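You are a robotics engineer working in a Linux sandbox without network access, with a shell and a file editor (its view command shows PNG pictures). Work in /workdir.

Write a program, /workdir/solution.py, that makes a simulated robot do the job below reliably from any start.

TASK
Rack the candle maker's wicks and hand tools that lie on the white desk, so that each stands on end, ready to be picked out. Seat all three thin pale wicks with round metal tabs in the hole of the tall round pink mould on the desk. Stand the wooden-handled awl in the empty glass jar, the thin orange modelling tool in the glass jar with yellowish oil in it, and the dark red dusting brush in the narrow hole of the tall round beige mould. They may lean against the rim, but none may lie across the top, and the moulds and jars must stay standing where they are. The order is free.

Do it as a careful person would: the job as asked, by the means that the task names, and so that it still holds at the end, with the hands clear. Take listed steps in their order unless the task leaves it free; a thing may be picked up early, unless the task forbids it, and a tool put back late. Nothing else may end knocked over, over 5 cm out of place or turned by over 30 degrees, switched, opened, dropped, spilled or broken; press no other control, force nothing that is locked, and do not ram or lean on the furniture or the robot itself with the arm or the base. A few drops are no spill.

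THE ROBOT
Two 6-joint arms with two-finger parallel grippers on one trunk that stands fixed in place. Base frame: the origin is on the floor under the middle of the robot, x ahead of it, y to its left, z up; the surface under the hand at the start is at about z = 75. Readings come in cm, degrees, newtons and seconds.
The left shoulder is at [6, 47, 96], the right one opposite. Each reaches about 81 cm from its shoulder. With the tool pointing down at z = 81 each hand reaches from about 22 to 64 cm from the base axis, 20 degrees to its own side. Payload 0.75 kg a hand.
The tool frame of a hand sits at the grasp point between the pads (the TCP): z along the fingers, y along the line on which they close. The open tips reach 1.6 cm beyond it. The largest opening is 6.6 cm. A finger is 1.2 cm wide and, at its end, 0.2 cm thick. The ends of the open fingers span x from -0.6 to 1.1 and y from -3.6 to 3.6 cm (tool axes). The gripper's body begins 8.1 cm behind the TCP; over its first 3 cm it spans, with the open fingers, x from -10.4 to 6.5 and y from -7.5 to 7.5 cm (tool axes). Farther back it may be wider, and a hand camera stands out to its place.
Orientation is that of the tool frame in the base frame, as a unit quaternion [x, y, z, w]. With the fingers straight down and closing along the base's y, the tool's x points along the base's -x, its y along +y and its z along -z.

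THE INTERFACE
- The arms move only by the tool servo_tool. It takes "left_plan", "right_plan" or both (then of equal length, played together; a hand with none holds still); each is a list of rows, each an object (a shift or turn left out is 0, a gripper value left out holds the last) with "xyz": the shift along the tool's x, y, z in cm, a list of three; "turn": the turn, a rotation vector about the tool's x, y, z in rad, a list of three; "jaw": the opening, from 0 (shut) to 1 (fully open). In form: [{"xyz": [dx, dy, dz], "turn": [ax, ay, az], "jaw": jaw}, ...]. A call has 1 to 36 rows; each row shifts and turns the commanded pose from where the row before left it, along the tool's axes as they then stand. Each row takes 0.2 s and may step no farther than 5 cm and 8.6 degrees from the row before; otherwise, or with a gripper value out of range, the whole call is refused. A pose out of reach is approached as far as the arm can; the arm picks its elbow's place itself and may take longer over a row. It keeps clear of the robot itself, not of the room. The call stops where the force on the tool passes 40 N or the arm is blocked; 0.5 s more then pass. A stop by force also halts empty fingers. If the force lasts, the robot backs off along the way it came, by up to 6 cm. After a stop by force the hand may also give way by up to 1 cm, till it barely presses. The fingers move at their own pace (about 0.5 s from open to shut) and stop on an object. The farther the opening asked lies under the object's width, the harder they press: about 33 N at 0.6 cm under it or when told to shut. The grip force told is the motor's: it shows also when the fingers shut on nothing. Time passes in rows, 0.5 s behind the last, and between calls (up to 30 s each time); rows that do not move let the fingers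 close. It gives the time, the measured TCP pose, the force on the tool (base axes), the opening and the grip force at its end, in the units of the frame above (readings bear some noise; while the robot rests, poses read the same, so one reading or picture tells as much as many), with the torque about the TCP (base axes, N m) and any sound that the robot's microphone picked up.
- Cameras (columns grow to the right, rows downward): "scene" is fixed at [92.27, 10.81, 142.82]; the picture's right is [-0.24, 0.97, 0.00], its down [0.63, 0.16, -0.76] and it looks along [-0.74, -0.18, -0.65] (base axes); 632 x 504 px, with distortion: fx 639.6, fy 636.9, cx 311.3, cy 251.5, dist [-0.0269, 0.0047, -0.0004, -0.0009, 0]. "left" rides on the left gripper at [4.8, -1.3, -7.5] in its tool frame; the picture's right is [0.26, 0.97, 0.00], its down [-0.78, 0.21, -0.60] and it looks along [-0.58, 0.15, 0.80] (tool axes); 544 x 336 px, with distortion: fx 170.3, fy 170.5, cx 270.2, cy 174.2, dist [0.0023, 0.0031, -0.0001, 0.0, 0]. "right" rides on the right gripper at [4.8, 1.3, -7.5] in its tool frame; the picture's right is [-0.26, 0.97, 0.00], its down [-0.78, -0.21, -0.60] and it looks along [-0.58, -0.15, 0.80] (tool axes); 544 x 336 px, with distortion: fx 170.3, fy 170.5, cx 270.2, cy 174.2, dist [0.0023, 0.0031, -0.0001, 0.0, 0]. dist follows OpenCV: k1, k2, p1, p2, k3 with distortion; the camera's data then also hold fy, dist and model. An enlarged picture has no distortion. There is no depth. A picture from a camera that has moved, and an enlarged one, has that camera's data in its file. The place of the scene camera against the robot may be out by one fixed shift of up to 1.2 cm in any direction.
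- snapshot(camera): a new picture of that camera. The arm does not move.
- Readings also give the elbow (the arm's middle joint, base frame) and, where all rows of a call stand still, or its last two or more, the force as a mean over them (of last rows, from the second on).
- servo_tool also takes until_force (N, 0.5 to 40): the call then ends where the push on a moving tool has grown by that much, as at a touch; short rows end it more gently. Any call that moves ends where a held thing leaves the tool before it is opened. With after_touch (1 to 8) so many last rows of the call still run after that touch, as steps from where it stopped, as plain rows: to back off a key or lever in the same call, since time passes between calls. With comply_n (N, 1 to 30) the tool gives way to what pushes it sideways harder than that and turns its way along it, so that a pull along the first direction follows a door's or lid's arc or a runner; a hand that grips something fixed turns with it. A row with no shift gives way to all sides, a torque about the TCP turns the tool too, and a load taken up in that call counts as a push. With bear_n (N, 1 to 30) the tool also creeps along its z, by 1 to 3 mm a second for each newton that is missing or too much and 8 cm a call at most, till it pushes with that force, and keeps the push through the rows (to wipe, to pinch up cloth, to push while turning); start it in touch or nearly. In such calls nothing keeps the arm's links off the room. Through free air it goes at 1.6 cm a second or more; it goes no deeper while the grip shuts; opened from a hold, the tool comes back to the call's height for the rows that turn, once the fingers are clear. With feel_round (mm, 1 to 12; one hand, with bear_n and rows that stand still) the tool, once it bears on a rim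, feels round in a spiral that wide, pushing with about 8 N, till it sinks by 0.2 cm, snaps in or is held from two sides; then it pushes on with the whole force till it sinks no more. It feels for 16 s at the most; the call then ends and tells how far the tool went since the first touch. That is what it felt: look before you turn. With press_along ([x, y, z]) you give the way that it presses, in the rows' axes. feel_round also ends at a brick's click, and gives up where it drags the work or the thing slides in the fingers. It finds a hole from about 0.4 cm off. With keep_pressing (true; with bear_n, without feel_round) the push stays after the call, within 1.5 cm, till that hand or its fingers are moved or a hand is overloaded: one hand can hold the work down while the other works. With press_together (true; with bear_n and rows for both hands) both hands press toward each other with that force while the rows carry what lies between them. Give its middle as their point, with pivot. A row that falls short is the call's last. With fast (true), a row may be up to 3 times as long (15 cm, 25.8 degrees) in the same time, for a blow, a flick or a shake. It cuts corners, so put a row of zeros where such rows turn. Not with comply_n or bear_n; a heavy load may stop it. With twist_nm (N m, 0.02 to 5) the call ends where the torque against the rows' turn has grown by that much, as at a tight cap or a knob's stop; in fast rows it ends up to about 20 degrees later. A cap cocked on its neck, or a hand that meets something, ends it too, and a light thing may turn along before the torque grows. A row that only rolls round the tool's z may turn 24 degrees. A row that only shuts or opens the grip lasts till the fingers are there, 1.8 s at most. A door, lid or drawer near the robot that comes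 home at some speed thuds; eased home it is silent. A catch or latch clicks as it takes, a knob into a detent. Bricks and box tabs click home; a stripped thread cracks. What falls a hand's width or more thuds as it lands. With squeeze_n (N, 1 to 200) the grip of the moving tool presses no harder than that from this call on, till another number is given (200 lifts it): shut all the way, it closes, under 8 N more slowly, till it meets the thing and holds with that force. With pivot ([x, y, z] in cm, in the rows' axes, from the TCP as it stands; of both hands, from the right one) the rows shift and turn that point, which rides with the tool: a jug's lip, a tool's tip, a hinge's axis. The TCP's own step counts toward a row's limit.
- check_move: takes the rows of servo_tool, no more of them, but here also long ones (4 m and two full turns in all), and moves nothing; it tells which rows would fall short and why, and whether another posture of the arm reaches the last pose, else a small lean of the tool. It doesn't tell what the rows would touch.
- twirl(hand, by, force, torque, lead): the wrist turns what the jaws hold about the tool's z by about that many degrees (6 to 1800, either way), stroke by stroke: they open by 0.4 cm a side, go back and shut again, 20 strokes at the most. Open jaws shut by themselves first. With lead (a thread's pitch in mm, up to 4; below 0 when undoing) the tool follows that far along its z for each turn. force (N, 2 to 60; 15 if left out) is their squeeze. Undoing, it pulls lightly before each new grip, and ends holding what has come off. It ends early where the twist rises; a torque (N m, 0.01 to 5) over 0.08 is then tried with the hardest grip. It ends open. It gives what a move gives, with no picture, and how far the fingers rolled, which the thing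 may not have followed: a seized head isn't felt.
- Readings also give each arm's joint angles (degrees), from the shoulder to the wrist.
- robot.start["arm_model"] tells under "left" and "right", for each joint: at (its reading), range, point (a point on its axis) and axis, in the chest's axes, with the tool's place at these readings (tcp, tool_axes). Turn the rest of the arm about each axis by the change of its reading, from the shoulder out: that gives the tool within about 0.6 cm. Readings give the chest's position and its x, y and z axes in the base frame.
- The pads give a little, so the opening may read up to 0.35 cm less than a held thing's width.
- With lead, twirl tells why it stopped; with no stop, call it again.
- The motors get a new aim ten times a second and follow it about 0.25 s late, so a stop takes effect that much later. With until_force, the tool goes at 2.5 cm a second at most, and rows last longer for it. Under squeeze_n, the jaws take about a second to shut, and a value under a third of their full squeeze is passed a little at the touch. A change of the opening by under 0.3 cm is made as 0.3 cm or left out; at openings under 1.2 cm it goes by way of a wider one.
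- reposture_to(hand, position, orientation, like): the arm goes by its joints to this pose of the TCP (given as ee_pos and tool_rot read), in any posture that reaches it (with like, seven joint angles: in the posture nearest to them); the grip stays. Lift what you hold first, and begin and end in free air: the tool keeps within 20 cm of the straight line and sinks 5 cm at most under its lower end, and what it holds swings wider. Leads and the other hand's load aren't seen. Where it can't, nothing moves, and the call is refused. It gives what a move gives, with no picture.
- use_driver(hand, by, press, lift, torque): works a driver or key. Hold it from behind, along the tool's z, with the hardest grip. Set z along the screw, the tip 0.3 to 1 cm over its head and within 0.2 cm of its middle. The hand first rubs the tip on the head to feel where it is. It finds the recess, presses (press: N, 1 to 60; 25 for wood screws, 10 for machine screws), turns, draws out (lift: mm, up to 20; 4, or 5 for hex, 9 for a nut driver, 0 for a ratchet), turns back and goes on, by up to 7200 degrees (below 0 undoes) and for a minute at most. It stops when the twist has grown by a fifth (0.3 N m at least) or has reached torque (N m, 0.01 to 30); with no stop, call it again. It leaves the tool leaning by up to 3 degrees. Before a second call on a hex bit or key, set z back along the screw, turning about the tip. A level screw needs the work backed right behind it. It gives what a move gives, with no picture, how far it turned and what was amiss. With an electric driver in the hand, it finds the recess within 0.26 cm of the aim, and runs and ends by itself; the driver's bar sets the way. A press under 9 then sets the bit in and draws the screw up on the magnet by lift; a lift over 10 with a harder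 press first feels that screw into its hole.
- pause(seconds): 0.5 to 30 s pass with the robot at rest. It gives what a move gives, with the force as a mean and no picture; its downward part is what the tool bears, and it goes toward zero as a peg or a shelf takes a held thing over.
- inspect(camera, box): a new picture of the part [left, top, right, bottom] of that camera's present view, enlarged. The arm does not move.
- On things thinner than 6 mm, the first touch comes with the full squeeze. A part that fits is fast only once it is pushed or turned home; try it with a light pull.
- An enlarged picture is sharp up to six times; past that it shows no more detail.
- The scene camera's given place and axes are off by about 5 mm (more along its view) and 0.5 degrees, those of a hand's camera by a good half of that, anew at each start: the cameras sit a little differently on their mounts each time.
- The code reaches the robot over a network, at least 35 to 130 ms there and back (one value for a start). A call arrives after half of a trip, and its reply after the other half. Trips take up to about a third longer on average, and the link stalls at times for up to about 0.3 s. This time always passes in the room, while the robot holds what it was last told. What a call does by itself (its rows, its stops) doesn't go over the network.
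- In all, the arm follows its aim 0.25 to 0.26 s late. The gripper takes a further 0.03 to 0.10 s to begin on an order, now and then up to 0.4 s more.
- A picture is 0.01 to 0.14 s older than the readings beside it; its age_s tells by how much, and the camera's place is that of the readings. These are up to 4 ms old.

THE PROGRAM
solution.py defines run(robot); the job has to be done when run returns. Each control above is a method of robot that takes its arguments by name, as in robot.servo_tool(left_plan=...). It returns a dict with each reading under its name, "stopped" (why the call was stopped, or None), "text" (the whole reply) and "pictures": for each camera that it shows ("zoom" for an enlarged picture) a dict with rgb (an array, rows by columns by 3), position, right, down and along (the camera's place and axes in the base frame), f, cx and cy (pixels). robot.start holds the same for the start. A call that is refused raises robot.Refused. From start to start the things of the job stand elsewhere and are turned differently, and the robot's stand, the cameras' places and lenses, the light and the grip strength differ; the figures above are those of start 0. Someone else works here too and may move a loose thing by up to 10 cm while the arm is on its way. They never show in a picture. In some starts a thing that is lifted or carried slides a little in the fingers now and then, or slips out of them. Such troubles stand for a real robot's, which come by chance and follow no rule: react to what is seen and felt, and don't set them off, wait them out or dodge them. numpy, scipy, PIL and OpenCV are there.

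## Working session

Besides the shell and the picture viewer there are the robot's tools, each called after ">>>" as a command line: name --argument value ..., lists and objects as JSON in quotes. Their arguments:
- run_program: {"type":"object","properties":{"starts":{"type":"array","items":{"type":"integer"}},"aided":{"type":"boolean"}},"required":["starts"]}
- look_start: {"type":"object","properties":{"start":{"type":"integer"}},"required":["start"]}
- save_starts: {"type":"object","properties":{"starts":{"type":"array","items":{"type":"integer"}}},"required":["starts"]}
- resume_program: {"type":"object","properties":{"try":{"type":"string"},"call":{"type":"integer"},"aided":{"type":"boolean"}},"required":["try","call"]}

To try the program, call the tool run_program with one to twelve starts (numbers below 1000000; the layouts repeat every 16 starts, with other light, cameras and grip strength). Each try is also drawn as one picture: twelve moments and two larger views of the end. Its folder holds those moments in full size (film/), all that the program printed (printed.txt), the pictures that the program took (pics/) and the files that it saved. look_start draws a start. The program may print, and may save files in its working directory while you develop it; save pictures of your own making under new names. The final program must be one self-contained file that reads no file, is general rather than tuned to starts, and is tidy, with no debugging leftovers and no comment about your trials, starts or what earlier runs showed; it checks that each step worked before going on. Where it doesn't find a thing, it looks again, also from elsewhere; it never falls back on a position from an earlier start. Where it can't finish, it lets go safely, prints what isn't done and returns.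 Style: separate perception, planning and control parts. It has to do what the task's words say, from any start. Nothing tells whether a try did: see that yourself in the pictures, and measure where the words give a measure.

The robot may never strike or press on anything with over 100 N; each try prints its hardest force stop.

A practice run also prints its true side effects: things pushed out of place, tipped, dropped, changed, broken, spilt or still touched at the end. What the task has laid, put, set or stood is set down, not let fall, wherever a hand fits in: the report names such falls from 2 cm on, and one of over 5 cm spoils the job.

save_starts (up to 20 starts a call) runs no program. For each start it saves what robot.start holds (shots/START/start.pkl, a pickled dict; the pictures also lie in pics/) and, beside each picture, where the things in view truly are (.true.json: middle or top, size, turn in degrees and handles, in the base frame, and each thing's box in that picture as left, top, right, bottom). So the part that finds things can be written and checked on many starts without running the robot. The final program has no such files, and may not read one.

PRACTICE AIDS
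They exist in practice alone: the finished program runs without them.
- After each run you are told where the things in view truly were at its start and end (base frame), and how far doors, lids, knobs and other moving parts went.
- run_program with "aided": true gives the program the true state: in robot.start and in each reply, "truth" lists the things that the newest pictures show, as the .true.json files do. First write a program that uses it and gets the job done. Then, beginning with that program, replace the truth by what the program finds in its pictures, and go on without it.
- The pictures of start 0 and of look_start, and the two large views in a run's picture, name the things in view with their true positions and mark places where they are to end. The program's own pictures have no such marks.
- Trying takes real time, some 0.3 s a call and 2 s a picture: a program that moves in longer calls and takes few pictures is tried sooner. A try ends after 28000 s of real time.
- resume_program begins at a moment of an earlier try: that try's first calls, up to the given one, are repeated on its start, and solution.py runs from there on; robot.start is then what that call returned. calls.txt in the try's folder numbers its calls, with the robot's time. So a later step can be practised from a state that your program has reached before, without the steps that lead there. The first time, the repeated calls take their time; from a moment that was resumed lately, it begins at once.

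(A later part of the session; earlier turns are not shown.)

View /workdir/runs/072_start801/film.png

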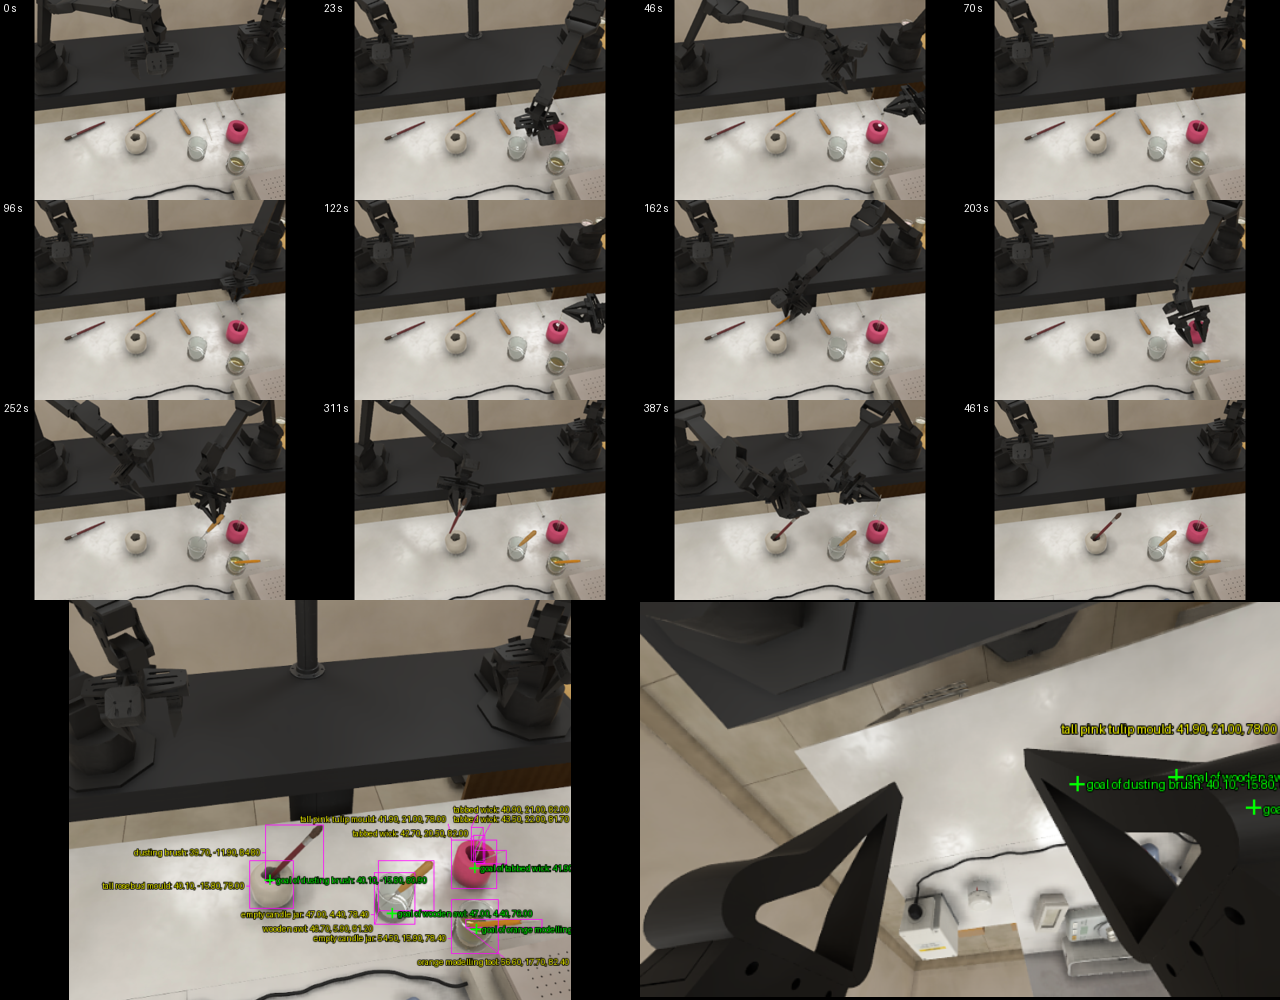

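View /workdir/tmp/a.png

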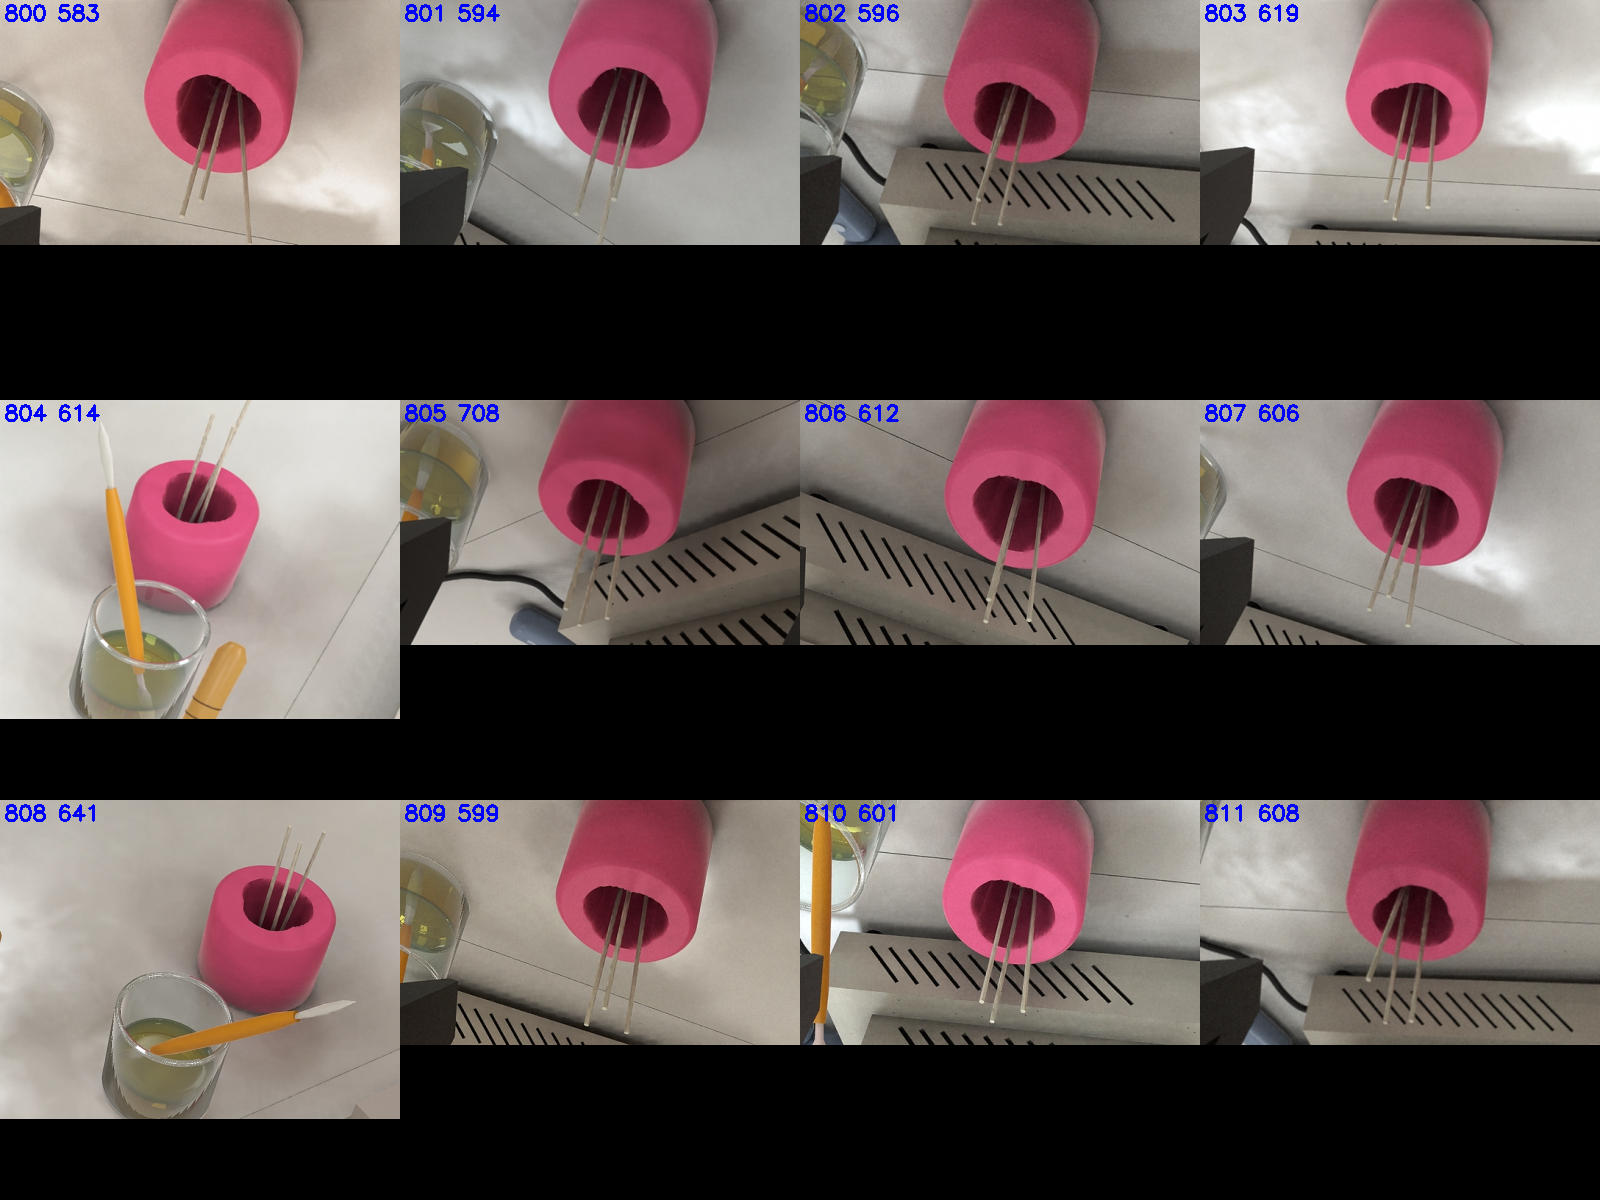

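>>> run_program --starts '[812,813,814,815,816,817,818,819,820,821,822,823]'

```text
start 812: the program ran to its end; ended at 452 s after 583 calls; force stops 0; side effects: none; picture: runs/073_start812/film.png
truly, at the start (base frame, cm): tabbed wick middle [27.0, 20.0, 75.3], turned -90.0 degrees; tall pink tulip mould middle [43.8, 21.1, 78.0], turned 163.0 degrees; tabbed wick middle [37.0, 12.0, 75.4], turned -90.0 degrees; tabbed wick middle [27.0, 28.0, 75.3], turned -90.0 degrees; wooden awl middle [35.7, 20.9, 75.7], turned 99.0 degrees; empty candle jar middle [49.4, -3.7, 78.4], turned 95.0 degrees; orange modelling tool middle [31.0, -3.8, 75.5], turned -147.0 degrees; empty candle jar middle [53.2, 16.9, 78.4], turned -174.0 degrees; dusting brush middle [39.5, -25.5, 75.6], turned 1.0 degrees; tall rosebud mould middle [43.7, -16.6, 78.0], turned 86.0 degrees; warming plate cord middle [59.9, -24.0, 75.7]; warming plate middle [68.8, 26.3, 80.4], turned -88.0 degrees
truly, at the end (base frame, cm): tabbed wick middle [44.1, 20.5, 82.0], turned -16.0 degrees; tall pink tulip mould middle [43.8, 21.1, 78.0], turned 163.0 degrees; tabbed wick middle [43.7, 21.8, 82.0], turned 78.0 degrees; tabbed wick middle [42.8, 20.6, 82.0], turned 35.0 degrees; wooden awl middle [48.3, -4.8, 81.2], turned 54.0 degrees; empty candle jar middle [49.4, -3.7, 78.4], turned 95.0 degrees; orange modelling tool middle [55.2, 15.0, 82.5], turned 143.0 degrees; empty candle jar middle [53.2, 16.9, 78.4], turned -174.0 degrees; dusting brush middle [47.3, -18.0, 84.8], turned -19.0 degrees; tall rosebud mould middle [43.7, -16.6, 78.0], turned 86.0 degrees; warming plate cord middle [59.9, -24.0, 75.7]
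truly, parts that move: fan button slides from 0 (shut) to 2 (open) mm: -0 at the start, -0 to -0 on the way, -0 at the end; fan rotor turns from 0 (shut) to 360 (open) degrees: 0 at the start, 0 to 0 on the way, 0 at the end; wick case lid turns from 0 (shut) to 125 (open) degrees: -0 at the start, -0 to -0 on the way, -0 at the end
All wicks and tools stand in their holders.

start 813: the program ran to its end; ended at 524 s after 599 calls; force stops 0; side effects: none; picture: runs/073_start813/film.png
truly, at the start (base frame, cm): tabbed wick middle [27.0, 20.0, 75.3], turned -90.0 degrees; tall pink tulip mould middle [41.9, 22.3, 78.0], turned 168.0 degrees; tabbed wick middle [37.0, 12.0, 75.4], turned -90.0 degrees; tabbed wick middle [27.0, 28.0, 75.3], turned -90.0 degrees; wooden awl middle [28.8, 4.8, 75.7], turned 39.0 degrees; empty candle jar middle [51.4, -1.3, 78.4], turned 7.0 degrees; orange modelling tool middle [33.1, -11.1, 75.5], turned -73.0 degrees; empty candle jar middle [53.2, 9.5, 78.4], turned 85.0 degrees; dusting brush middle [44.7, -28.2, 75.6], turned 38.0 degrees; tall rosebud mould middle [47.6, -16.9, 78.0], turned -92.0 degrees; warming plate middle [68.8, 26.3, 80.4], turned -88.0 degrees; warming plate cord middle [59.9, -24.0, 75.7]; fan button middle [70.4, 4.1, 77.9], slid to -0.0 (shut 0.0, open 0.2); blue hand fan middle [72.5, 4.7, 76.8], turned -74.0 degrees
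truly, at the end (base frame, cm): tabbed wick middle [42.7, 23.9, 82.0], turned 55.0 degrees; tall pink tulip mould middle [41.9, 22.3, 78.0], turned 168.0 degrees; tabbed wick middle [41.3, 22.3, 82.0], turned 169.0 degrees; tabbed wick middle [42.4, 21.8, 82.0], turned 92.0 degrees; wooden awl middle [51.1, 0.1, 81.2], turned -72.0 degrees; empty candle jar middle [51.4, -1.4, 78.4], turned 7.0 degrees; orange modelling tool middle [50.6, 8.9, 82.4], turned 11.0 degrees; empty candle jar middle [53.2, 9.5, 78.4], turned 85.0 degrees; dusting brush middle [48.6, -13.1, 84.8], turned 76.0 degrees; tall rosebud mould middle [47.6, -16.9, 78.0], turned -92.0 degrees; small weighing cup middle [16.5, 67.5, 77.3], turned -90.0 degrees; warming plate cord middle [59.9, -24.0, 75.7]
truly, parts that move: fan button slides from 0 (shut) to 2 (open) mm: -0 at the start, -0 to -0 on the way, -0 at the end; fan rotor turns from 0 (shut) to 360 (open) degrees: 0 at the start, 0 to 0 on the way, 0 at the end; wick case lid turns from 0 (shut) to 125 (open) degrees: -0 at the start, -0 to -0 on the way, -0 at the end; dial turns from 0 (shut) to 355 (open) degrees: 0 at the start, 0 to 0 on the way, 0 at the end
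Trying again: the awl is not where it was seen
All wicks and tools stand in their holders.

start 814: the program ran to its end; ended at 469 s after 581 calls; force stops 0; side effects: none; picture: runs/073_start814/film.png
truly, at the start (base frame, cm): tabbed wick middle [32.0, 20.0, 75.3], turned -90.0 degrees; tall pink tulip mould middle [52.8, 23.4, 78.0], turned 14.0 degrees; tabbed wick middle [42.0, 12.0, 75.4], turned -90.0 degrees; tabbed wick middle [32.0, 28.0, 75.3], turned -90.0 degrees; wooden awl middle [31.6, 9.7, 75.7], turned 72.0 degrees; empty candle jar middle [49.0, -4.4, 78.4], turned 74.0 degrees; orange modelling tool middle [36.3, -5.4, 75.5], turned -147.0 degrees; empty candle jar middle [56.7, 8.9, 78.4], turned -75.0 degrees; dusting brush middle [32.8, -22.5, 75.6], turned 38.0 degrees; tall rosebud mould middle [54.4, -15.4, 78.0], turned 87.0 degrees; warming plate middle [73.8, 26.3, 80.4], turned -88.0 degrees; warming plate cord middle [64.9, -24.0, 75.7]
truly, at the end (base frame, cm): tabbed wick middle [52.2, 23.0, 82.0], turned 32.0 degrees; tall pink tulip mould middle [52.8, 23.4, 78.0], turned 14.0 degrees; tabbed wick middle [53.5, 23.4, 82.0], turned 140.0 degrees; tabbed wick middle [52.3, 25.1, 82.0], turned 24.0 degrees; wooden awl middle [49.1, -2.9, 81.2], turned -86.0 degrees; empty candle jar middle [49.0, -4.4, 78.4], turned 74.0 degrees; orange modelling tool middle [57.8, 11.4, 82.5], turned -117.0 degrees; empty candle jar middle [56.7, 8.9, 78.4], turned -75.0 degrees; dusting brush middle [50.6, -15.7, 84.9], turned -180.0 degrees; tall rosebud mould middle [54.4, -15.4, 78.0], turned 87.0 degrees; small weighing cup middle [21.5, 67.5, 77.3], turned -90.0 degrees
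truly, parts that move: fan button slides from 0 (shut) to 2 (open) mm: -0 at the start, -0 to -0 on the way, -0 at the end; fan rotor turns from 0 (shut) to 360 (open) degrees: 0 at the start, 0 to 0 on the way, 0 at the end; wick case lid turns from 0 (shut) to 125 (open) degrees: -0 at the start, -0 to -0 on the way, -0 at the end; dial turns from 0 (shut) to 355 (open) degrees: 0 at the start, 0 to 0 on the way, 0 at the end
All wicks and tools stand in their holders.

start 815: the program ran to its end; ended at 502 s after 610 calls; force stops 0; side effects: none; picture: runs/073_start815/film.png
truly, at the start (base frame, cm): tabbed wick middle [27.0, 20.0, 75.3], turned -90.0 degrees; tall pink tulip mould middle [49.0, 23.5, 78.0], turned 70.0 degrees; tabbed wick middle [37.0, 12.0, 75.4], turned -90.0 degrees; tabbed wick middle [27.0, 28.0, 75.3], turned -90.0 degrees; wooden awl middle [26.5, 2.6, 75.7], turned -98.0 degrees; empty candle jar middle [54.2, 1.9, 78.4], turned -90.0 degrees; orange modelling tool middle [44.8, -7.7, 75.5], turned -7.0 degrees; empty candle jar middle [54.3, 11.8, 78.4], turned -82.0 degrees; dusting brush middle [37.1, -35.9, 75.6], turned -70.0 degrees; tall rosebud mould middle [50.1, -15.1, 78.0], turned 106.0 degrees; warming plate middle [68.8, 26.3, 80.4], turned -88.0 degrees; warming plate cord middle [59.9, -24.0, 75.7]; fan button middle [70.4, 4.1, 77.9], slid to -0.0 (shut 0.0, open 0.2)
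truly, at the end (base frame, cm): tabbed wick middle [49.5, 23.1, 82.0], turned 46.0 degrees; tall pink tulip mould middle [49.0, 23.5, 78.0], turned 70.0 degrees; tabbed wick middle [48.9, 25.3, 82.0], turned 153.0 degrees; tabbed wick middle [48.3, 23.4, 82.0], turned -1.0 degrees; wooden awl middle [53.2, 0.1, 81.9], turned 52.0 degrees; empty candle jar middle [54.2, 1.9, 78.4], turned -90.0 degrees; orange modelling tool middle [51.7, 11.1, 82.4], turned 15.0 degrees; empty candle jar middle [54.3, 11.8, 78.4], turned -82.0 degrees; dusting brush middle [49.4, -11.2, 84.8], turned 97.0 degrees; tall rosebud mould middle [50.1, -15.1, 78.0], turned 106.0 degrees; small weighing cup middle [16.5, 67.5, 77.3], turned -90.0 degrees
truly, parts that move: fan button slides from 0 (shut) to 2 (open) mm: -0 at the start, -0 to -0 on the way, -0 at the end; fan rotor turns from 0 (shut) to 360 (open) degrees: 0 at the start, 0 to 0 on the way, 0 at the end; sprung tweezer leaf turns from 0 (shut) to 6 (open) degrees: -0 at the start, -0 to -0 on the way, -0 at the end; dial turns from 0 (shut) to 355 (open) degrees: 0 at the start, 0 to 0 on the way, 0 at the end; wick case lid turns from 0 (shut) to 125 (open) degrees: -0 at the start, -0 to -0 on the way, -0 at the end
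Trying again: the wick is not where it was seen
Trying again: the modelling tool is not where it was seen
Trying again: the brush is not where it was seen
All wicks and tools stand in their holders.

start 816: the program ran to its end; ended at 500 s after 561 calls; force stops 0; side effects: none; picture: runs/073_start816/film.png
truly, at the start (base frame, cm): tabbed wick middle [27.0, 20.0, 75.3], turned -90.0 degrees; tall pink tulip mould middle [41.8, 21.4, 78.0], turned -148.0 degrees; tabbed wick middle [37.0, 12.0, 75.4], turned -90.0 degrees; tabbed wick middle [27.0, 28.0, 75.3], turned -90.0 degrees; wooden awl middle [24.3, 5.0, 75.7], turned -96.0 degrees; empty candle jar middle [50.3, -5.6, 78.4], turned -169.0 degrees; orange modelling tool middle [34.2, -11.8, 75.5], turned -89.0 degrees; empty candle jar middle [49.4, 7.4, 78.4], turned -178.0 degrees; dusting brush middle [24.8, -21.8, 75.6], turned -86.0 degrees; tall rosebud mould middle [46.7, -23.8, 78.0], turned 87.0 degrees; warming plate cord middle [59.9, -24.0, 75.7]; warming plate middle [68.8, 26.3, 80.4], turned -88.0 degrees
truly, at the end (base frame, cm): tabbed wick middle [42.7, 22.4, 82.0], turned 54.0 degrees; tall pink tulip mould middle [41.8, 21.4, 78.0], turned -148.0 degrees; tabbed wick middle [42.3, 20.9, 82.0], turned -160.0 degrees; tabbed wick middle [40.9, 21.6, 82.0], turned 51.0 degrees; wooden awl middle [48.9, -6.2, 81.2], turned 26.0 degrees; empty candle jar middle [50.3, -5.6, 78.4], turned -169.0 degrees; orange modelling tool middle [49.5, 10.1, 82.4], turned -97.0 degrees; empty candle jar middle [49.4, 7.4, 78.4], turned -178.0 degrees; dusting brush middle [48.3, -27.4, 84.8], turned -68.0 degrees; tall rosebud mould middle [46.7, -23.8, 78.0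], turned 87.0 degrees; warming plate cord middle [59.9, -24.0, 75.7]
truly, parts that move: fan rotor turns from 0 (shut) to 360 (open) degrees: 0 at the start, 0 to 0 on the way, 0 at the end; fan button slides from 0 (shut) to 2 (open) mm: -0 at the start, -0 to -0 on the way, -0 at the end; wick case lid turns from 0 (shut) to 125 (open) degrees: -0 at the start, -0 to -0 on the way, -0 at the end; dial turns from 0 (shut) to 355 (open) degrees: 0 at the start, 0 to 0 on the way, 0 at the end
All wicks and tools stand in their holders.

start 817: the program ran to its end; ended at 486 s after 654 calls; force stops 0; side effects: none; picture: runs/073_start817/film.png
truly, at the start (base frame, cm): tabbed wick middle [27.0, 20.0, 75.3], turned -90.0 degrees; tall pink tulip mould middle [41.9, 21.0, 78.0], turned 91.0 degrees; tabbed wick middle [37.0, 12.0, 75.4], turned -90.0 degrees; tabbed wick middle [27.0, 28.0, 75.3], turned -90.0 degrees; wooden awl middle [31.7, 2.8, 75.7], turned -167.0 degrees; empty candle jar middle [47.0, 4.4, 78.4], turned 73.0 degrees; orange modelling tool middle [28.0, -10.8, 75.5], turned -57.0 degrees; empty candle jar middle [54.5, 15.9, 78.4], turned -12.0 degrees; dusting brush middle [29.8, -34.3, 75.6], turned -67.0 degrees; tall rosebud mould middle [40.1, -15.8, 78.0], turned -93.0 degrees
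truly, at the end (base frame, cm): tabbed wick middle [42.6, 20.4, 82.0], turned 162.0 degrees; tall pink tulip mould middle [41.9, 21.0, 78.0], turned 91.0 degrees; tabbed wick middle [41.9, 22.8, 82.0], turned -33.0 degrees; tabbed wick middle [41.3, 20.8, 82.0], turned 101.0 degrees; wooden awl middle [46.7, 5.9, 81.2], turned -82.0 degrees; empty candle jar middle [47.0, 4.4, 78.4], turned 73.0 degrees; orange modelling tool middle [57.0, 16.7, 82.4], turned -165.0 degrees; empty candle jar middle [54.3, 16.0, 78.4], turned -8.0 degrees; dusting brush middle [38.8, -12.1, 84.8], turned 106.0 degrees; tall rosebud mould middle [40.1, -15.8, 78.0], turned -93.0 degrees; small weighing cup middle [16.5, 67.5, 77.3], turned -90.0 degrees
truly, parts that move: fan button slides from 0 (shut) to 2 (open) mm: -0 at the start, -0 to -0 on the way, -0 at the end; fan rotor turns from 0 (shut) to 360 (open) degrees: 0 at the start, 0 to 0 on the way, 0 at the end; dial turns from 0 (shut) to 355 (open) degrees: 0 at the start, 0 to 0 on the way, 0 at the end
Trying again: the wick is not where it was seen
Trying again: the pink mould is not where it was seen
All wicks and tools stand in their holders.

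start 818: the program ran to its end; ended at 476 s after 592 calls; force stops 0; side effects: none; picture: runs/073_start818/film.png
truly, at the start (base frame, cm): tabbed wick middle [27.0, 20.0, 75.3], turned -90.0 degrees; tall pink tulip mould middle [52.3, 21.1, 78.0], turned 78.0 degrees; tabbed wick middle [37.0, 12.0, 75.4], turned -90.0 degrees; tabbed wick middle [27.0, 28.0, 75.3], turned -90.0 degrees; wooden awl middle [32.1, 3.8, 75.7], turned 134.0 degrees; empty candle jar middle [44.0, -1.0, 78.4], turned -90.0 degrees; orange modelling tool middle [44.2, -7.6, 75.5], turned -6.0 degrees; empty candle jar middle [54.2, 8.1, 78.4], turned -179.0 degrees; dusting brush middle [36.0, -34.2, 75.6], turned -111.0 degrees; tall rosebud mould middle [44.9, -20.0, 78.0], turned 107.0 degrees; warming plate cord middle [59.9, -24.0, 75.7]; warming plate middle [68.8, 26.3, 80.4], turned -88.0 degrees
truly, at the end (base frame, cm): tabbed wick middle [51.9, 22.1, 82.0], turned 117.0 degrees; tall pink tulip mould middle [52.3, 21.1, 78.0], turned 78.0 degrees; tabbed wick middle [51.7, 20.8, 82.0], turned -146.0 degrees; tabbed wick middle [53.0, 21.1, 82.0], turned 147.0 degrees; wooden awl middle [43.3, 0.3, 81.2], turned -61.0 degrees; empty candle jar middle [44.0, -1.0, 78.4], turned -90.0 degrees; orange modelling tool middle [51.4, 8.0, 82.4], turned -3.0 degrees; empty candle jar middle [54.2, 8.1, 78.4], turned -179.0 degrees; dusting brush middle [43.7, -16.3, 84.8], turned 106.0 degrees; tall rosebud mould middle [44.9, -20.0, 78.0], turned 107.0 degrees; small weighing cup middle [16.5, 67.5, 77.3], turned -90.0 degrees
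truly, parts that move: fan rotor turns from 0 (shut) to 360 (open) degrees: 0 at the start, 0 to 0 on the way, 0 at the end; fan button slides from 0 (shut) to 2 (open) mm: -0 at the start, -0 to -0 on the way, -0 at the end; dial turns from 0 (shut) to 355 (open) degrees: 0 at the start, 0 to 0 on the way, 0 at the end; wick case lid turns from 0 (shut) to 125 (open) degrees: -0 at the start, -0 to -0 on the way, -0 at the end
All wicks and tools stand in their holders.

start 819: the program ran to its end; ended at 521 s after 671 calls; force stops 0; side effects: none; picture: runs/073_start819/film.png
truly, at the start (base frame, cm): tabbed wick middle [32.0, 20.0, 75.3], turned -90.0 degrees; tall pink tulip mould middle [49.6, 23.8, 78.0], turned 20.0 degrees; tabbed wick middle [42.0, 12.0, 75.4], turned -90.0 degrees; tabbed wick middle [32.0, 28.0, 75.3], turned -90.0 degrees; wooden awl middle [34.4, 4.4, 75.7], turned -176.0 degrees; empty candle jar middle [49.0, -1.0, 78.4], turned -90.0 degrees; orange modelling tool middle [36.4, -10.3, 75.5], turned -91.0 degrees; empty candle jar middle [57.8, 3.8, 78.4], turned -157.0 degrees; dusting brush middle [43.0, -32.0, 75.6], turned -145.0 degrees; tall rosebud mould middle [44.9, -12.8, 78.0], turned 7.0 degrees; warming plate middle [73.8, 26.3, 80.4], turned -88.0 degrees; warming plate cord middle [64.9, -24.0, 75.7]
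truly, at the end (base frame, cm): tabbed wick middle [50.0, 23.1, 82.0], turned 151.0 degrees; tall pink tulip mould middle [49.6, 23.8, 78.0], turned 20.0 degrees; tabbed wick middle [48.5, 23.5, 82.0], turned -36.0 degrees; tabbed wick middle [49.7, 24.4, 82.0], turned -141.0 degrees; wooden awl middle [47.6, -1.5, 81.2], turned 28.0 degrees; empty candle jar middle [49.0, -1.0, 78.4], turned -90.0 degrees; orange modelling tool middle [59.4, 1.6, 82.4], turned -56.0 degrees; empty candle jar middle [57.8, 3.8, 78.4], turned -157.0 degrees; dusting brush middle [48.6, -14.1, 84.8], turned -17.0 degrees; tall rosebud mould middle [44.9, -12.8, 78.0], turned 7.0 degrees
truly, parts that move: fan button slides from 0 (shut) to 2 (open) mm: -0 at the start, -0 to -0 on the way, -0 at the end; fan rotor turns from 0 (shut) to 360 (open) degrees: 0 at the start, 0 to 0 on the way, 0 at the end; wick case lid turns from 0 (shut) to 125 (open) degrees: -0 at the start, -0 to -0 on the way, -0 at the end; dial turns from 0 (shut) to 355 (open) degrees: 0 at the start, 0 to 0 on the way, 0 at the end
Trying again: the brush does not come to rest over the hole
All wicks and tools stand in their holders.

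start 820: the program ran to its end; ended at 452 s after 577 calls; force stops 0; side effects: none; picture: runs/073_start820/film.png
truly, at the start (base frame, cm): tabbed wick middle [27.0, 20.0, 75.3], turned -90.0 degrees; tall pink tulip mould middle [46.2, 22.1, 78.0], turned -108.0 degrees; tabbed wick middle [37.0, 12.0, 75.4], turned -90.0 degrees; tabbed wick middle [27.0, 28.0, 75.3], turned -90.0 degrees; wooden awl middle [34.8, -1.1, 75.7], turned -46.0 degrees; empty candle jar middle [52.9, 1.8, 78.4], turned -91.0 degrees; orange modelling tool middle [24.3, -22.5, 75.5], turned -98.0 degrees; empty candle jar middle [48.0, 11.1, 78.4], turned 66.0 degrees; dusting brush middle [32.0, -42.9, 75.6], turned -76.0 degrees; tall rosebud mould middle [43.1, -12.7, 78.0], turned -71.0 degrees; warming plate cord middle [59.9, -24.0, 75.7]
truly, at the end (base frame, cm): tabbed wick middle [46.2, 23.9, 82.0], turned 28.0 degrees; tall pink tulip mould middle [46.2, 22.1, 78.0], turned -108.0 degrees; tabbed wick middle [46.7, 21.7, 82.0], turned -22.0 degrees; tabbed wick middle [45.2, 22.3, 82.0], turned 4.0 degrees; wooden awl middle [51.4, 1.8, 81.2], turned -6.0 degrees; empty candle jar middle [52.9, 1.8, 78.4], turned -91.0 degrees; orange modelling tool middle [45.3, 10.8, 82.5], turned 3.0 degrees; empty candle jar middle [48.0, 11.1, 78.4], turned 66.0 degrees; dusting brush middle [42.1, -8.9, 84.8], turned 103.0 degrees; tall rosebud mould middle [43.1, -12.7, 78.0], turned -71.0 degrees; warming plate cord middle [59.9, -24.0, 75.7]
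truly, parts that move: fan rotor turns from 0 (shut) to 360 (open) degrees: 0 at the start, 0 to 0 on the way, 0 at the end; fan button slides from 0 (shut) to 2 (open) mm: -0 at the start, -0 to -0 on the way, -0 at the end; sprung tweezer leaf turns from 0 (shut) to 6 (open) degrees: -0 at the start, -0 to -0 on the way, -0 at the end; top drawer unit drawer slides from 0 (shut) to 535 (open) mm: 0 at the start, 0 to 0 on the way, 0 at the end; wick case lid turns from 0 (shut) to 125 (open) degrees: -0 at the start, -0 to -0 on the way, -0 at the end; dial turns from 0 (shut) to 355 (open) degrees: 0 at the start, 0 to 0 on the way, 0 at the end
All wicks and tools stand in their holders.

start 821: the program ran to its end; ended at 510 s after 597 calls; force stops 0; side effects: none; picture: runs/073_start821/film.png
truly, at the start (base frame, cm): tabbed wick middle [27.0, 30.0, 75.3], turned -90.0 degrees; tall pink tulip mould middle [53.3, 32.2, 78.0], turned 34.0 degrees; tabbed wick middle [37.0, 22.0, 75.4], turned -90.0 degrees; tabbed wick middle [27.0, 38.0, 75.3], turned -90.0 degrees; wooden awl middle [31.3, 14.0, 75.7], turned 172.0 degrees; empty candle jar middle [48.2, 6.4, 78.4], turned 43.0 degrees; orange modelling tool middle [31.2, 3.7, 75.5], turned -162.0 degrees; empty candle jar middle [49.4, 20.5, 78.4], turned 178.0 degrees; dusting brush middle [32.3, -28.5, 75.6], turned -91.0 degrees; tall rosebud mould middle [51.0, -5.7, 78.0], turned 12.0 degrees; warming plate middle [68.8, 36.3, 80.4], turned -88.0 degrees; warming plate cord middle [59.9, -14.0, 75.7]; fan button middle [70.4, 14.1, 77.9], slid to -0.0 (shut 0.0, open 0.2)
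truly, at the end (base frame, cm): tabbed wick middle [54.0, 32.2, 82.0], turned 11.0 degrees; tall pink tulip mould middle [53.3, 32.2, 78.0], turned 34.0 degrees; tabbed wick middle [52.7, 31.9, 82.0], turned -176.0 degrees; tabbed wick middle [52.9, 33.2, 82.0], turned -14.0 degrees; wooden awl middle [48.1, 7.9, 81.2], turned -85.0 degrees; empty candle jar middle [48.2, 6.4, 78.4], turned 43.0 degrees; orange modelling tool middle [51.7, 21.9, 82.4], turned 30.0 degrees; empty candle jar middle [49.4, 20.5, 78.4], turned 178.0 degrees; dusting brush middle [50.3, -9.6, 84.8], turned -100.0 degrees; tall rosebud mould middle [51.0, -5.7, 78.0], turned 12.0 degrees
truly, parts that move: fan button slides from 0 (shut) to 2 (open) mm: -0 at the start, -0 to -0 on the way, -0 at the end; fan rotor turns from 0 (shut) to 360 (open) degrees: 0 at the start, 0 to 0 on the way, 0 at the end; dial turns from 0 (shut) to 355 (open) degrees: 0 at the start, 0 to 0 on the way, 0 at the end; wick case lid turns from 0 (shut) to 125 (open) degrees: -0 at the start, -0 to -0 on the way, -0 at the end; sprung tweezer leaf turns from 0 (shut) to 6 (open) degrees: -0 at the start, -0 to -0 on the way, -0 at the end
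All wicks and tools stand in their holders.

start 822: the program ran to its end; ended at 519 s after 620 calls; force stops 0; side effects: none; picture: runs/073_start822/film.png
truly, at the start (base frame, cm): tabbed wick middle [27.0, 25.0, 75.3], turned -90.0 degrees; tall pink tulip mould middle [52.5, 28.8, 78.0], turned -105.0 degrees; tabbed wick middle [37.0, 17.0, 75.4], turned -90.0 degrees; tabbed wick middle [27.0, 33.0, 75.3], turned -90.0 degrees; wooden awl middle [28.9, 4.5, 75.7], turned 0.0 degrees; empty candle jar middle [52.3, 2.5, 78.4], turned -44.0 degrees; orange modelling tool middle [37.5, -9.2, 75.5], turned -82.0 degrees; empty candle jar middle [53.3, 14.4, 78.4], turned -76.0 degrees; dusting brush middle [35.2, -34.1, 75.6], turned -129.0 degrees; tall rosebud mould middle [46.3, -10.0, 78.0], turned 129.0 degrees; warming plate cord middle [59.9, -19.0, 75.7]
truly, at the end (base frame, cm): tabbed wick middle [51.9, 30.5, 82.0], turned 3.0 degrees; tall pink tulip mould middle [52.5, 28.8, 78.0], turned -106.0 degrees; tabbed wick middle [53.2, 28.8, 82.0], turned 6.0 degrees; tabbed wick middle [51.9, 28.3, 82.0], turned 83.0 degrees; wooden awl middle [51.0, 1.8, 81.2], turned 22.0 degrees; empty candle jar middle [52.3, 2.5, 78.4], turned -44.0 degrees; orange modelling tool middle [55.1, 16.4, 82.5], turned -139.0 degrees; empty candle jar middle [53.3, 14.4, 78.4], turned -76.0 degrees; dusting brush middle [46.3, -6.1, 84.8], turned 91.0 degrees; tall rosebud mould middle [46.3, -10.0, 78.0], turned 129.0 degrees
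truly, parts that move: fan button slides from 0 (shut) to 2 (open) mm: -0 at the start, -0 to -0 on the way, -0 at the end; fan rotor turns from 0 (shut) to 360 (open) degrees: 0 at the start, 0 to 0 on the way, 0 at the end; sprung tweezer leaf turns from 0 (shut) to 6 (open) degrees: -0 at the start, -0 to -0 on the way, -0 at the end; dial turns from 0 (shut) to 355 (open) degrees: 0 at the start, 0 to 0 on the way, 0 at the end
All wicks and tools stand in their holders.

start 823: the program ran to its end; ended at 453 s after 582 calls; force stops 0; side effects: none; picture: runs/073_start823/film.png
truly, at the start (base frame, cm): tabbed wick middle [27.0, 25.0, 75.3], turned -90.0 degrees; tall pink tulip mould middle [42.8, 28.1, 78.0], turned -115.0 degrees; tabbed wick middle [37.0, 17.0, 75.4], turned -90.0 degrees; tabbed wick middle [27.0, 33.0, 75.3], turned -90.0 degrees; wooden awl middle [24.6, -6.9, 75.7], turned -93.0 degrees; empty candle jar middle [44.0, 4.0, 78.4], turned -90.0 degrees; orange modelling tool middle [36.3, -10.9, 75.5], turned -85.0 degrees; empty candle jar middle [51.2, 13.6, 78.4], turned -160.0 degrees; dusting brush middle [41.4, -32.5, 75.6], turned -86.0 degrees; tall rosebud mould middle [47.6, -9.2, 78.0], turned -177.0 degrees; warming plate middle [68.8, 31.3, 80.4], turned -88.0 degrees; fan button middle [70.4, 9.1, 77.9], slid to -0.0 (shut 0.0, open 0.2)
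truly, at the end (base frame, cm): tabbed wick middle [43.5, 27.7, 82.0], turned 17.0 degrees; tall pink tulip mould middle [42.8, 28.1, 78.0], turned -115.0 degrees; tabbed wick middle [42.1, 28.0, 82.0], turned 52.0 degrees; tabbed wick middle [43.2, 29.0, 82.0], turned 19.0 degrees; wooden awl middle [44.0, 5.5, 81.2], turned -90.0 degrees; empty candle jar middle [44.0, 4.0, 78.4], turned -90.0 degrees; orange modelling tool middle [53.4, 15.1, 82.5], turned -146.0 degrees; empty candle jar middle [51.2, 13.6, 78.4], turned -160.0 degrees; dusting brush middle [43.8, -10.0, 84.9], turned -171.0 degrees; tall rosebud mould middle [47.6, -9.2, 78.0], turned -177.0 degrees
truly, parts that move: fan button slides from 0 (shut) to 2 (open) mm: -0 at the start, -0 to -0 on the way, -0 at the end; fan rotor turns from 0 (shut) to 360 (open) degrees: 0 at the start, 0 to 0 on the way, 0 at the end; dial turns from 0 (shut) to 355 (open) degrees: 0 at the start, 0 to 0 on the way, 0 at the end
All wicks and tools stand in their holders.
```

View /workdir/runs/073_start815/film.png

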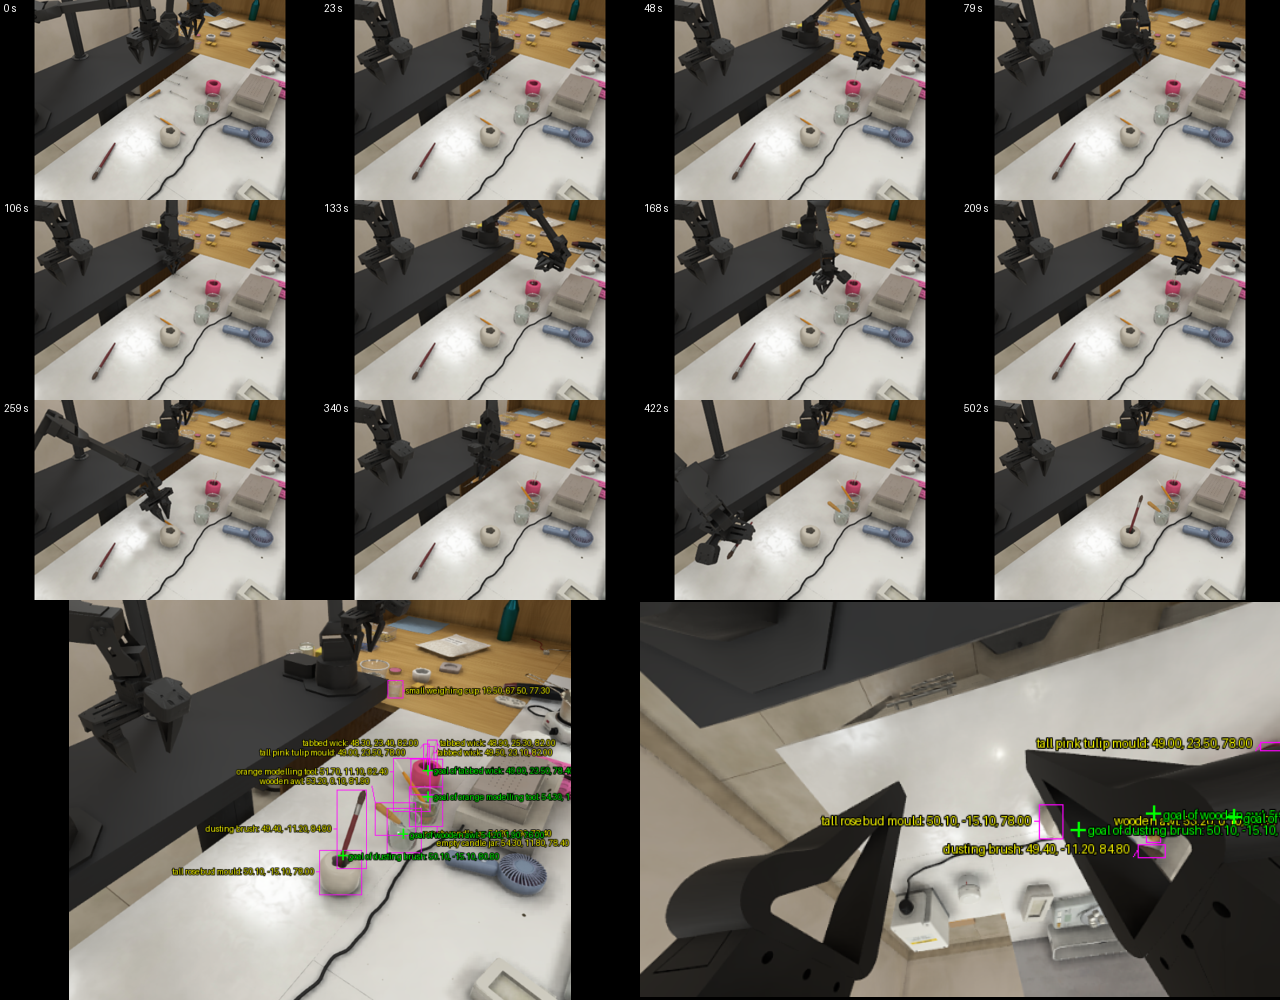

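```bash
cd /workdir && ls runs/073_start815 runs/073_start815/film && ls runs/073_start815/pics | grep png | tail -60 && cat dev/pinkend.py && tail -5 runs/073_start815/calls.txt
```

```text
runs/073_start815:
calls.txt
film
film.png
pics
printed.txt
solution.py

runs/073_start815/film:
00_0s.png
01_23s.png
02_48s.png
03_79s.png
04_106s.png
05_133s.png
06_168s.png
07_209s.png
08_259s.png
09_340s.png
10_422s.png
11_502s.png
524_zoom.png
525_zoom.png
526_zoom.png
527_zoom.png
528_zoom.png
529_zoom.png
530_zoom.png
531_zoom.png
532_zoom.png
536_right.png
537_zoom.png
541_right.png
542_zoom.png
554_zoom.png
555_zoom.png
556_zoom.png
560_left.png
561_zoom.png
562_left.png
563_zoom.png
571_zoom.png
572_left.png
573_zoom.png
574_left.png
575_zoom.png
594_zoom.png
598_right.png
599_zoom.png
600_right.png
601_zoom.png
604_zoom.png
605_zoom.png
606_zoom.png
607_zoom.png
608_zoom.png
609_zoom.png
610_zoom.png
611_zoom.png
612_zoom.png
613_zoom.png
614_zoom.png
619_left.png
620_zoom.png
621_left.png
622_zoom.png
625_zoom.png
629_left.png
630_zoom.png
631_left.png
632_zoom.png
635_zoom.png
639_left.png
640_zoom.png
641_left.png
642_zoom.png
646_zoom.png
650_right.png
651_zoom.png
652_right.png
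653_zoom.png
import sys,glob,os,cv2,numpy as np
# the last close pictures of the pink mould in each run
ims=[]
n=int(sys.argv[2])
for run in sorted(glob.glob('/workdir/runs/'+sys.argv[1])):
    F=sorted(glob.glob(run+'/pics/*zoom.png'),key=lambda f:int(os.path.basename(f).split('_')[0]))[::-1]
    got=[]
    for f in F:
        im=cv2.imread(f);s=im[::4,::4].astype(float)
        m=(s[...,2]>1.7*s[...,1]+8)&(s[...,0]>1.1*s[...,1])
        h,w=m.shape
        if m.mean()>0.10 and m[h//3:2*h//3,w//3:2*w//3].mean()>0.15:
            k=400/max(im.shape[:2]);im=cv2.resize(im,None,fx=k,fy=k,interpolation=cv2.INTER_AREA);o=np.zeros((400,400,3),np.uint8);o[:im.shape[0],:im.shape[1]]=im
            cv2.putText(o,os.path.basename(run)[9:]+' '+os.path.basename(f)[:-9],(4,20),0,0.7,(255,0,0),2);got.append(o)
            if len(got)==n: break
    ims+=got[::-1]
C=int(sys.argv[3])
while len(ims)%C: ims.append(np.zeros((400,400,3),np.uint8))
cv2.imwrite('/workdir/tmp/a.png',np.vstack([np.hstack(ims[i:i+C]) for i in range(0,len(ims),C)]))
606 499.0 s inspect
607 499.3 s snapshot
608 499.4 s inspect
609 500.1 s check_move
610 501.9 s servo_tool
```

```bash
cd /workdir && python - <<'E'
import cv2,numpy as np
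ims=[]
for n in [630,632,635,640,642,646]:
    im=cv2.imread(f'runs/073_start815/pics/{n}_zoom.png');k=520/max(im.shape[:2]);im=cv2.resize(im,None,fx=k,fy=k,interpolation=cv2.INTER_AREA)
    o=np.zeros((430,520,3),np.uint8);o[:im.shape[0],:im.shape[1]]=im[:430];cv2.putText(o,str(n),(4,20),0,0.7,(255,0,0),2);ims.append(o)
cv2.imwrite('tmp/a.png',np.vstack([np.hstack(ims[:3]),np.hstack(ims[3:])]))
E
```

```text
(no output)
```

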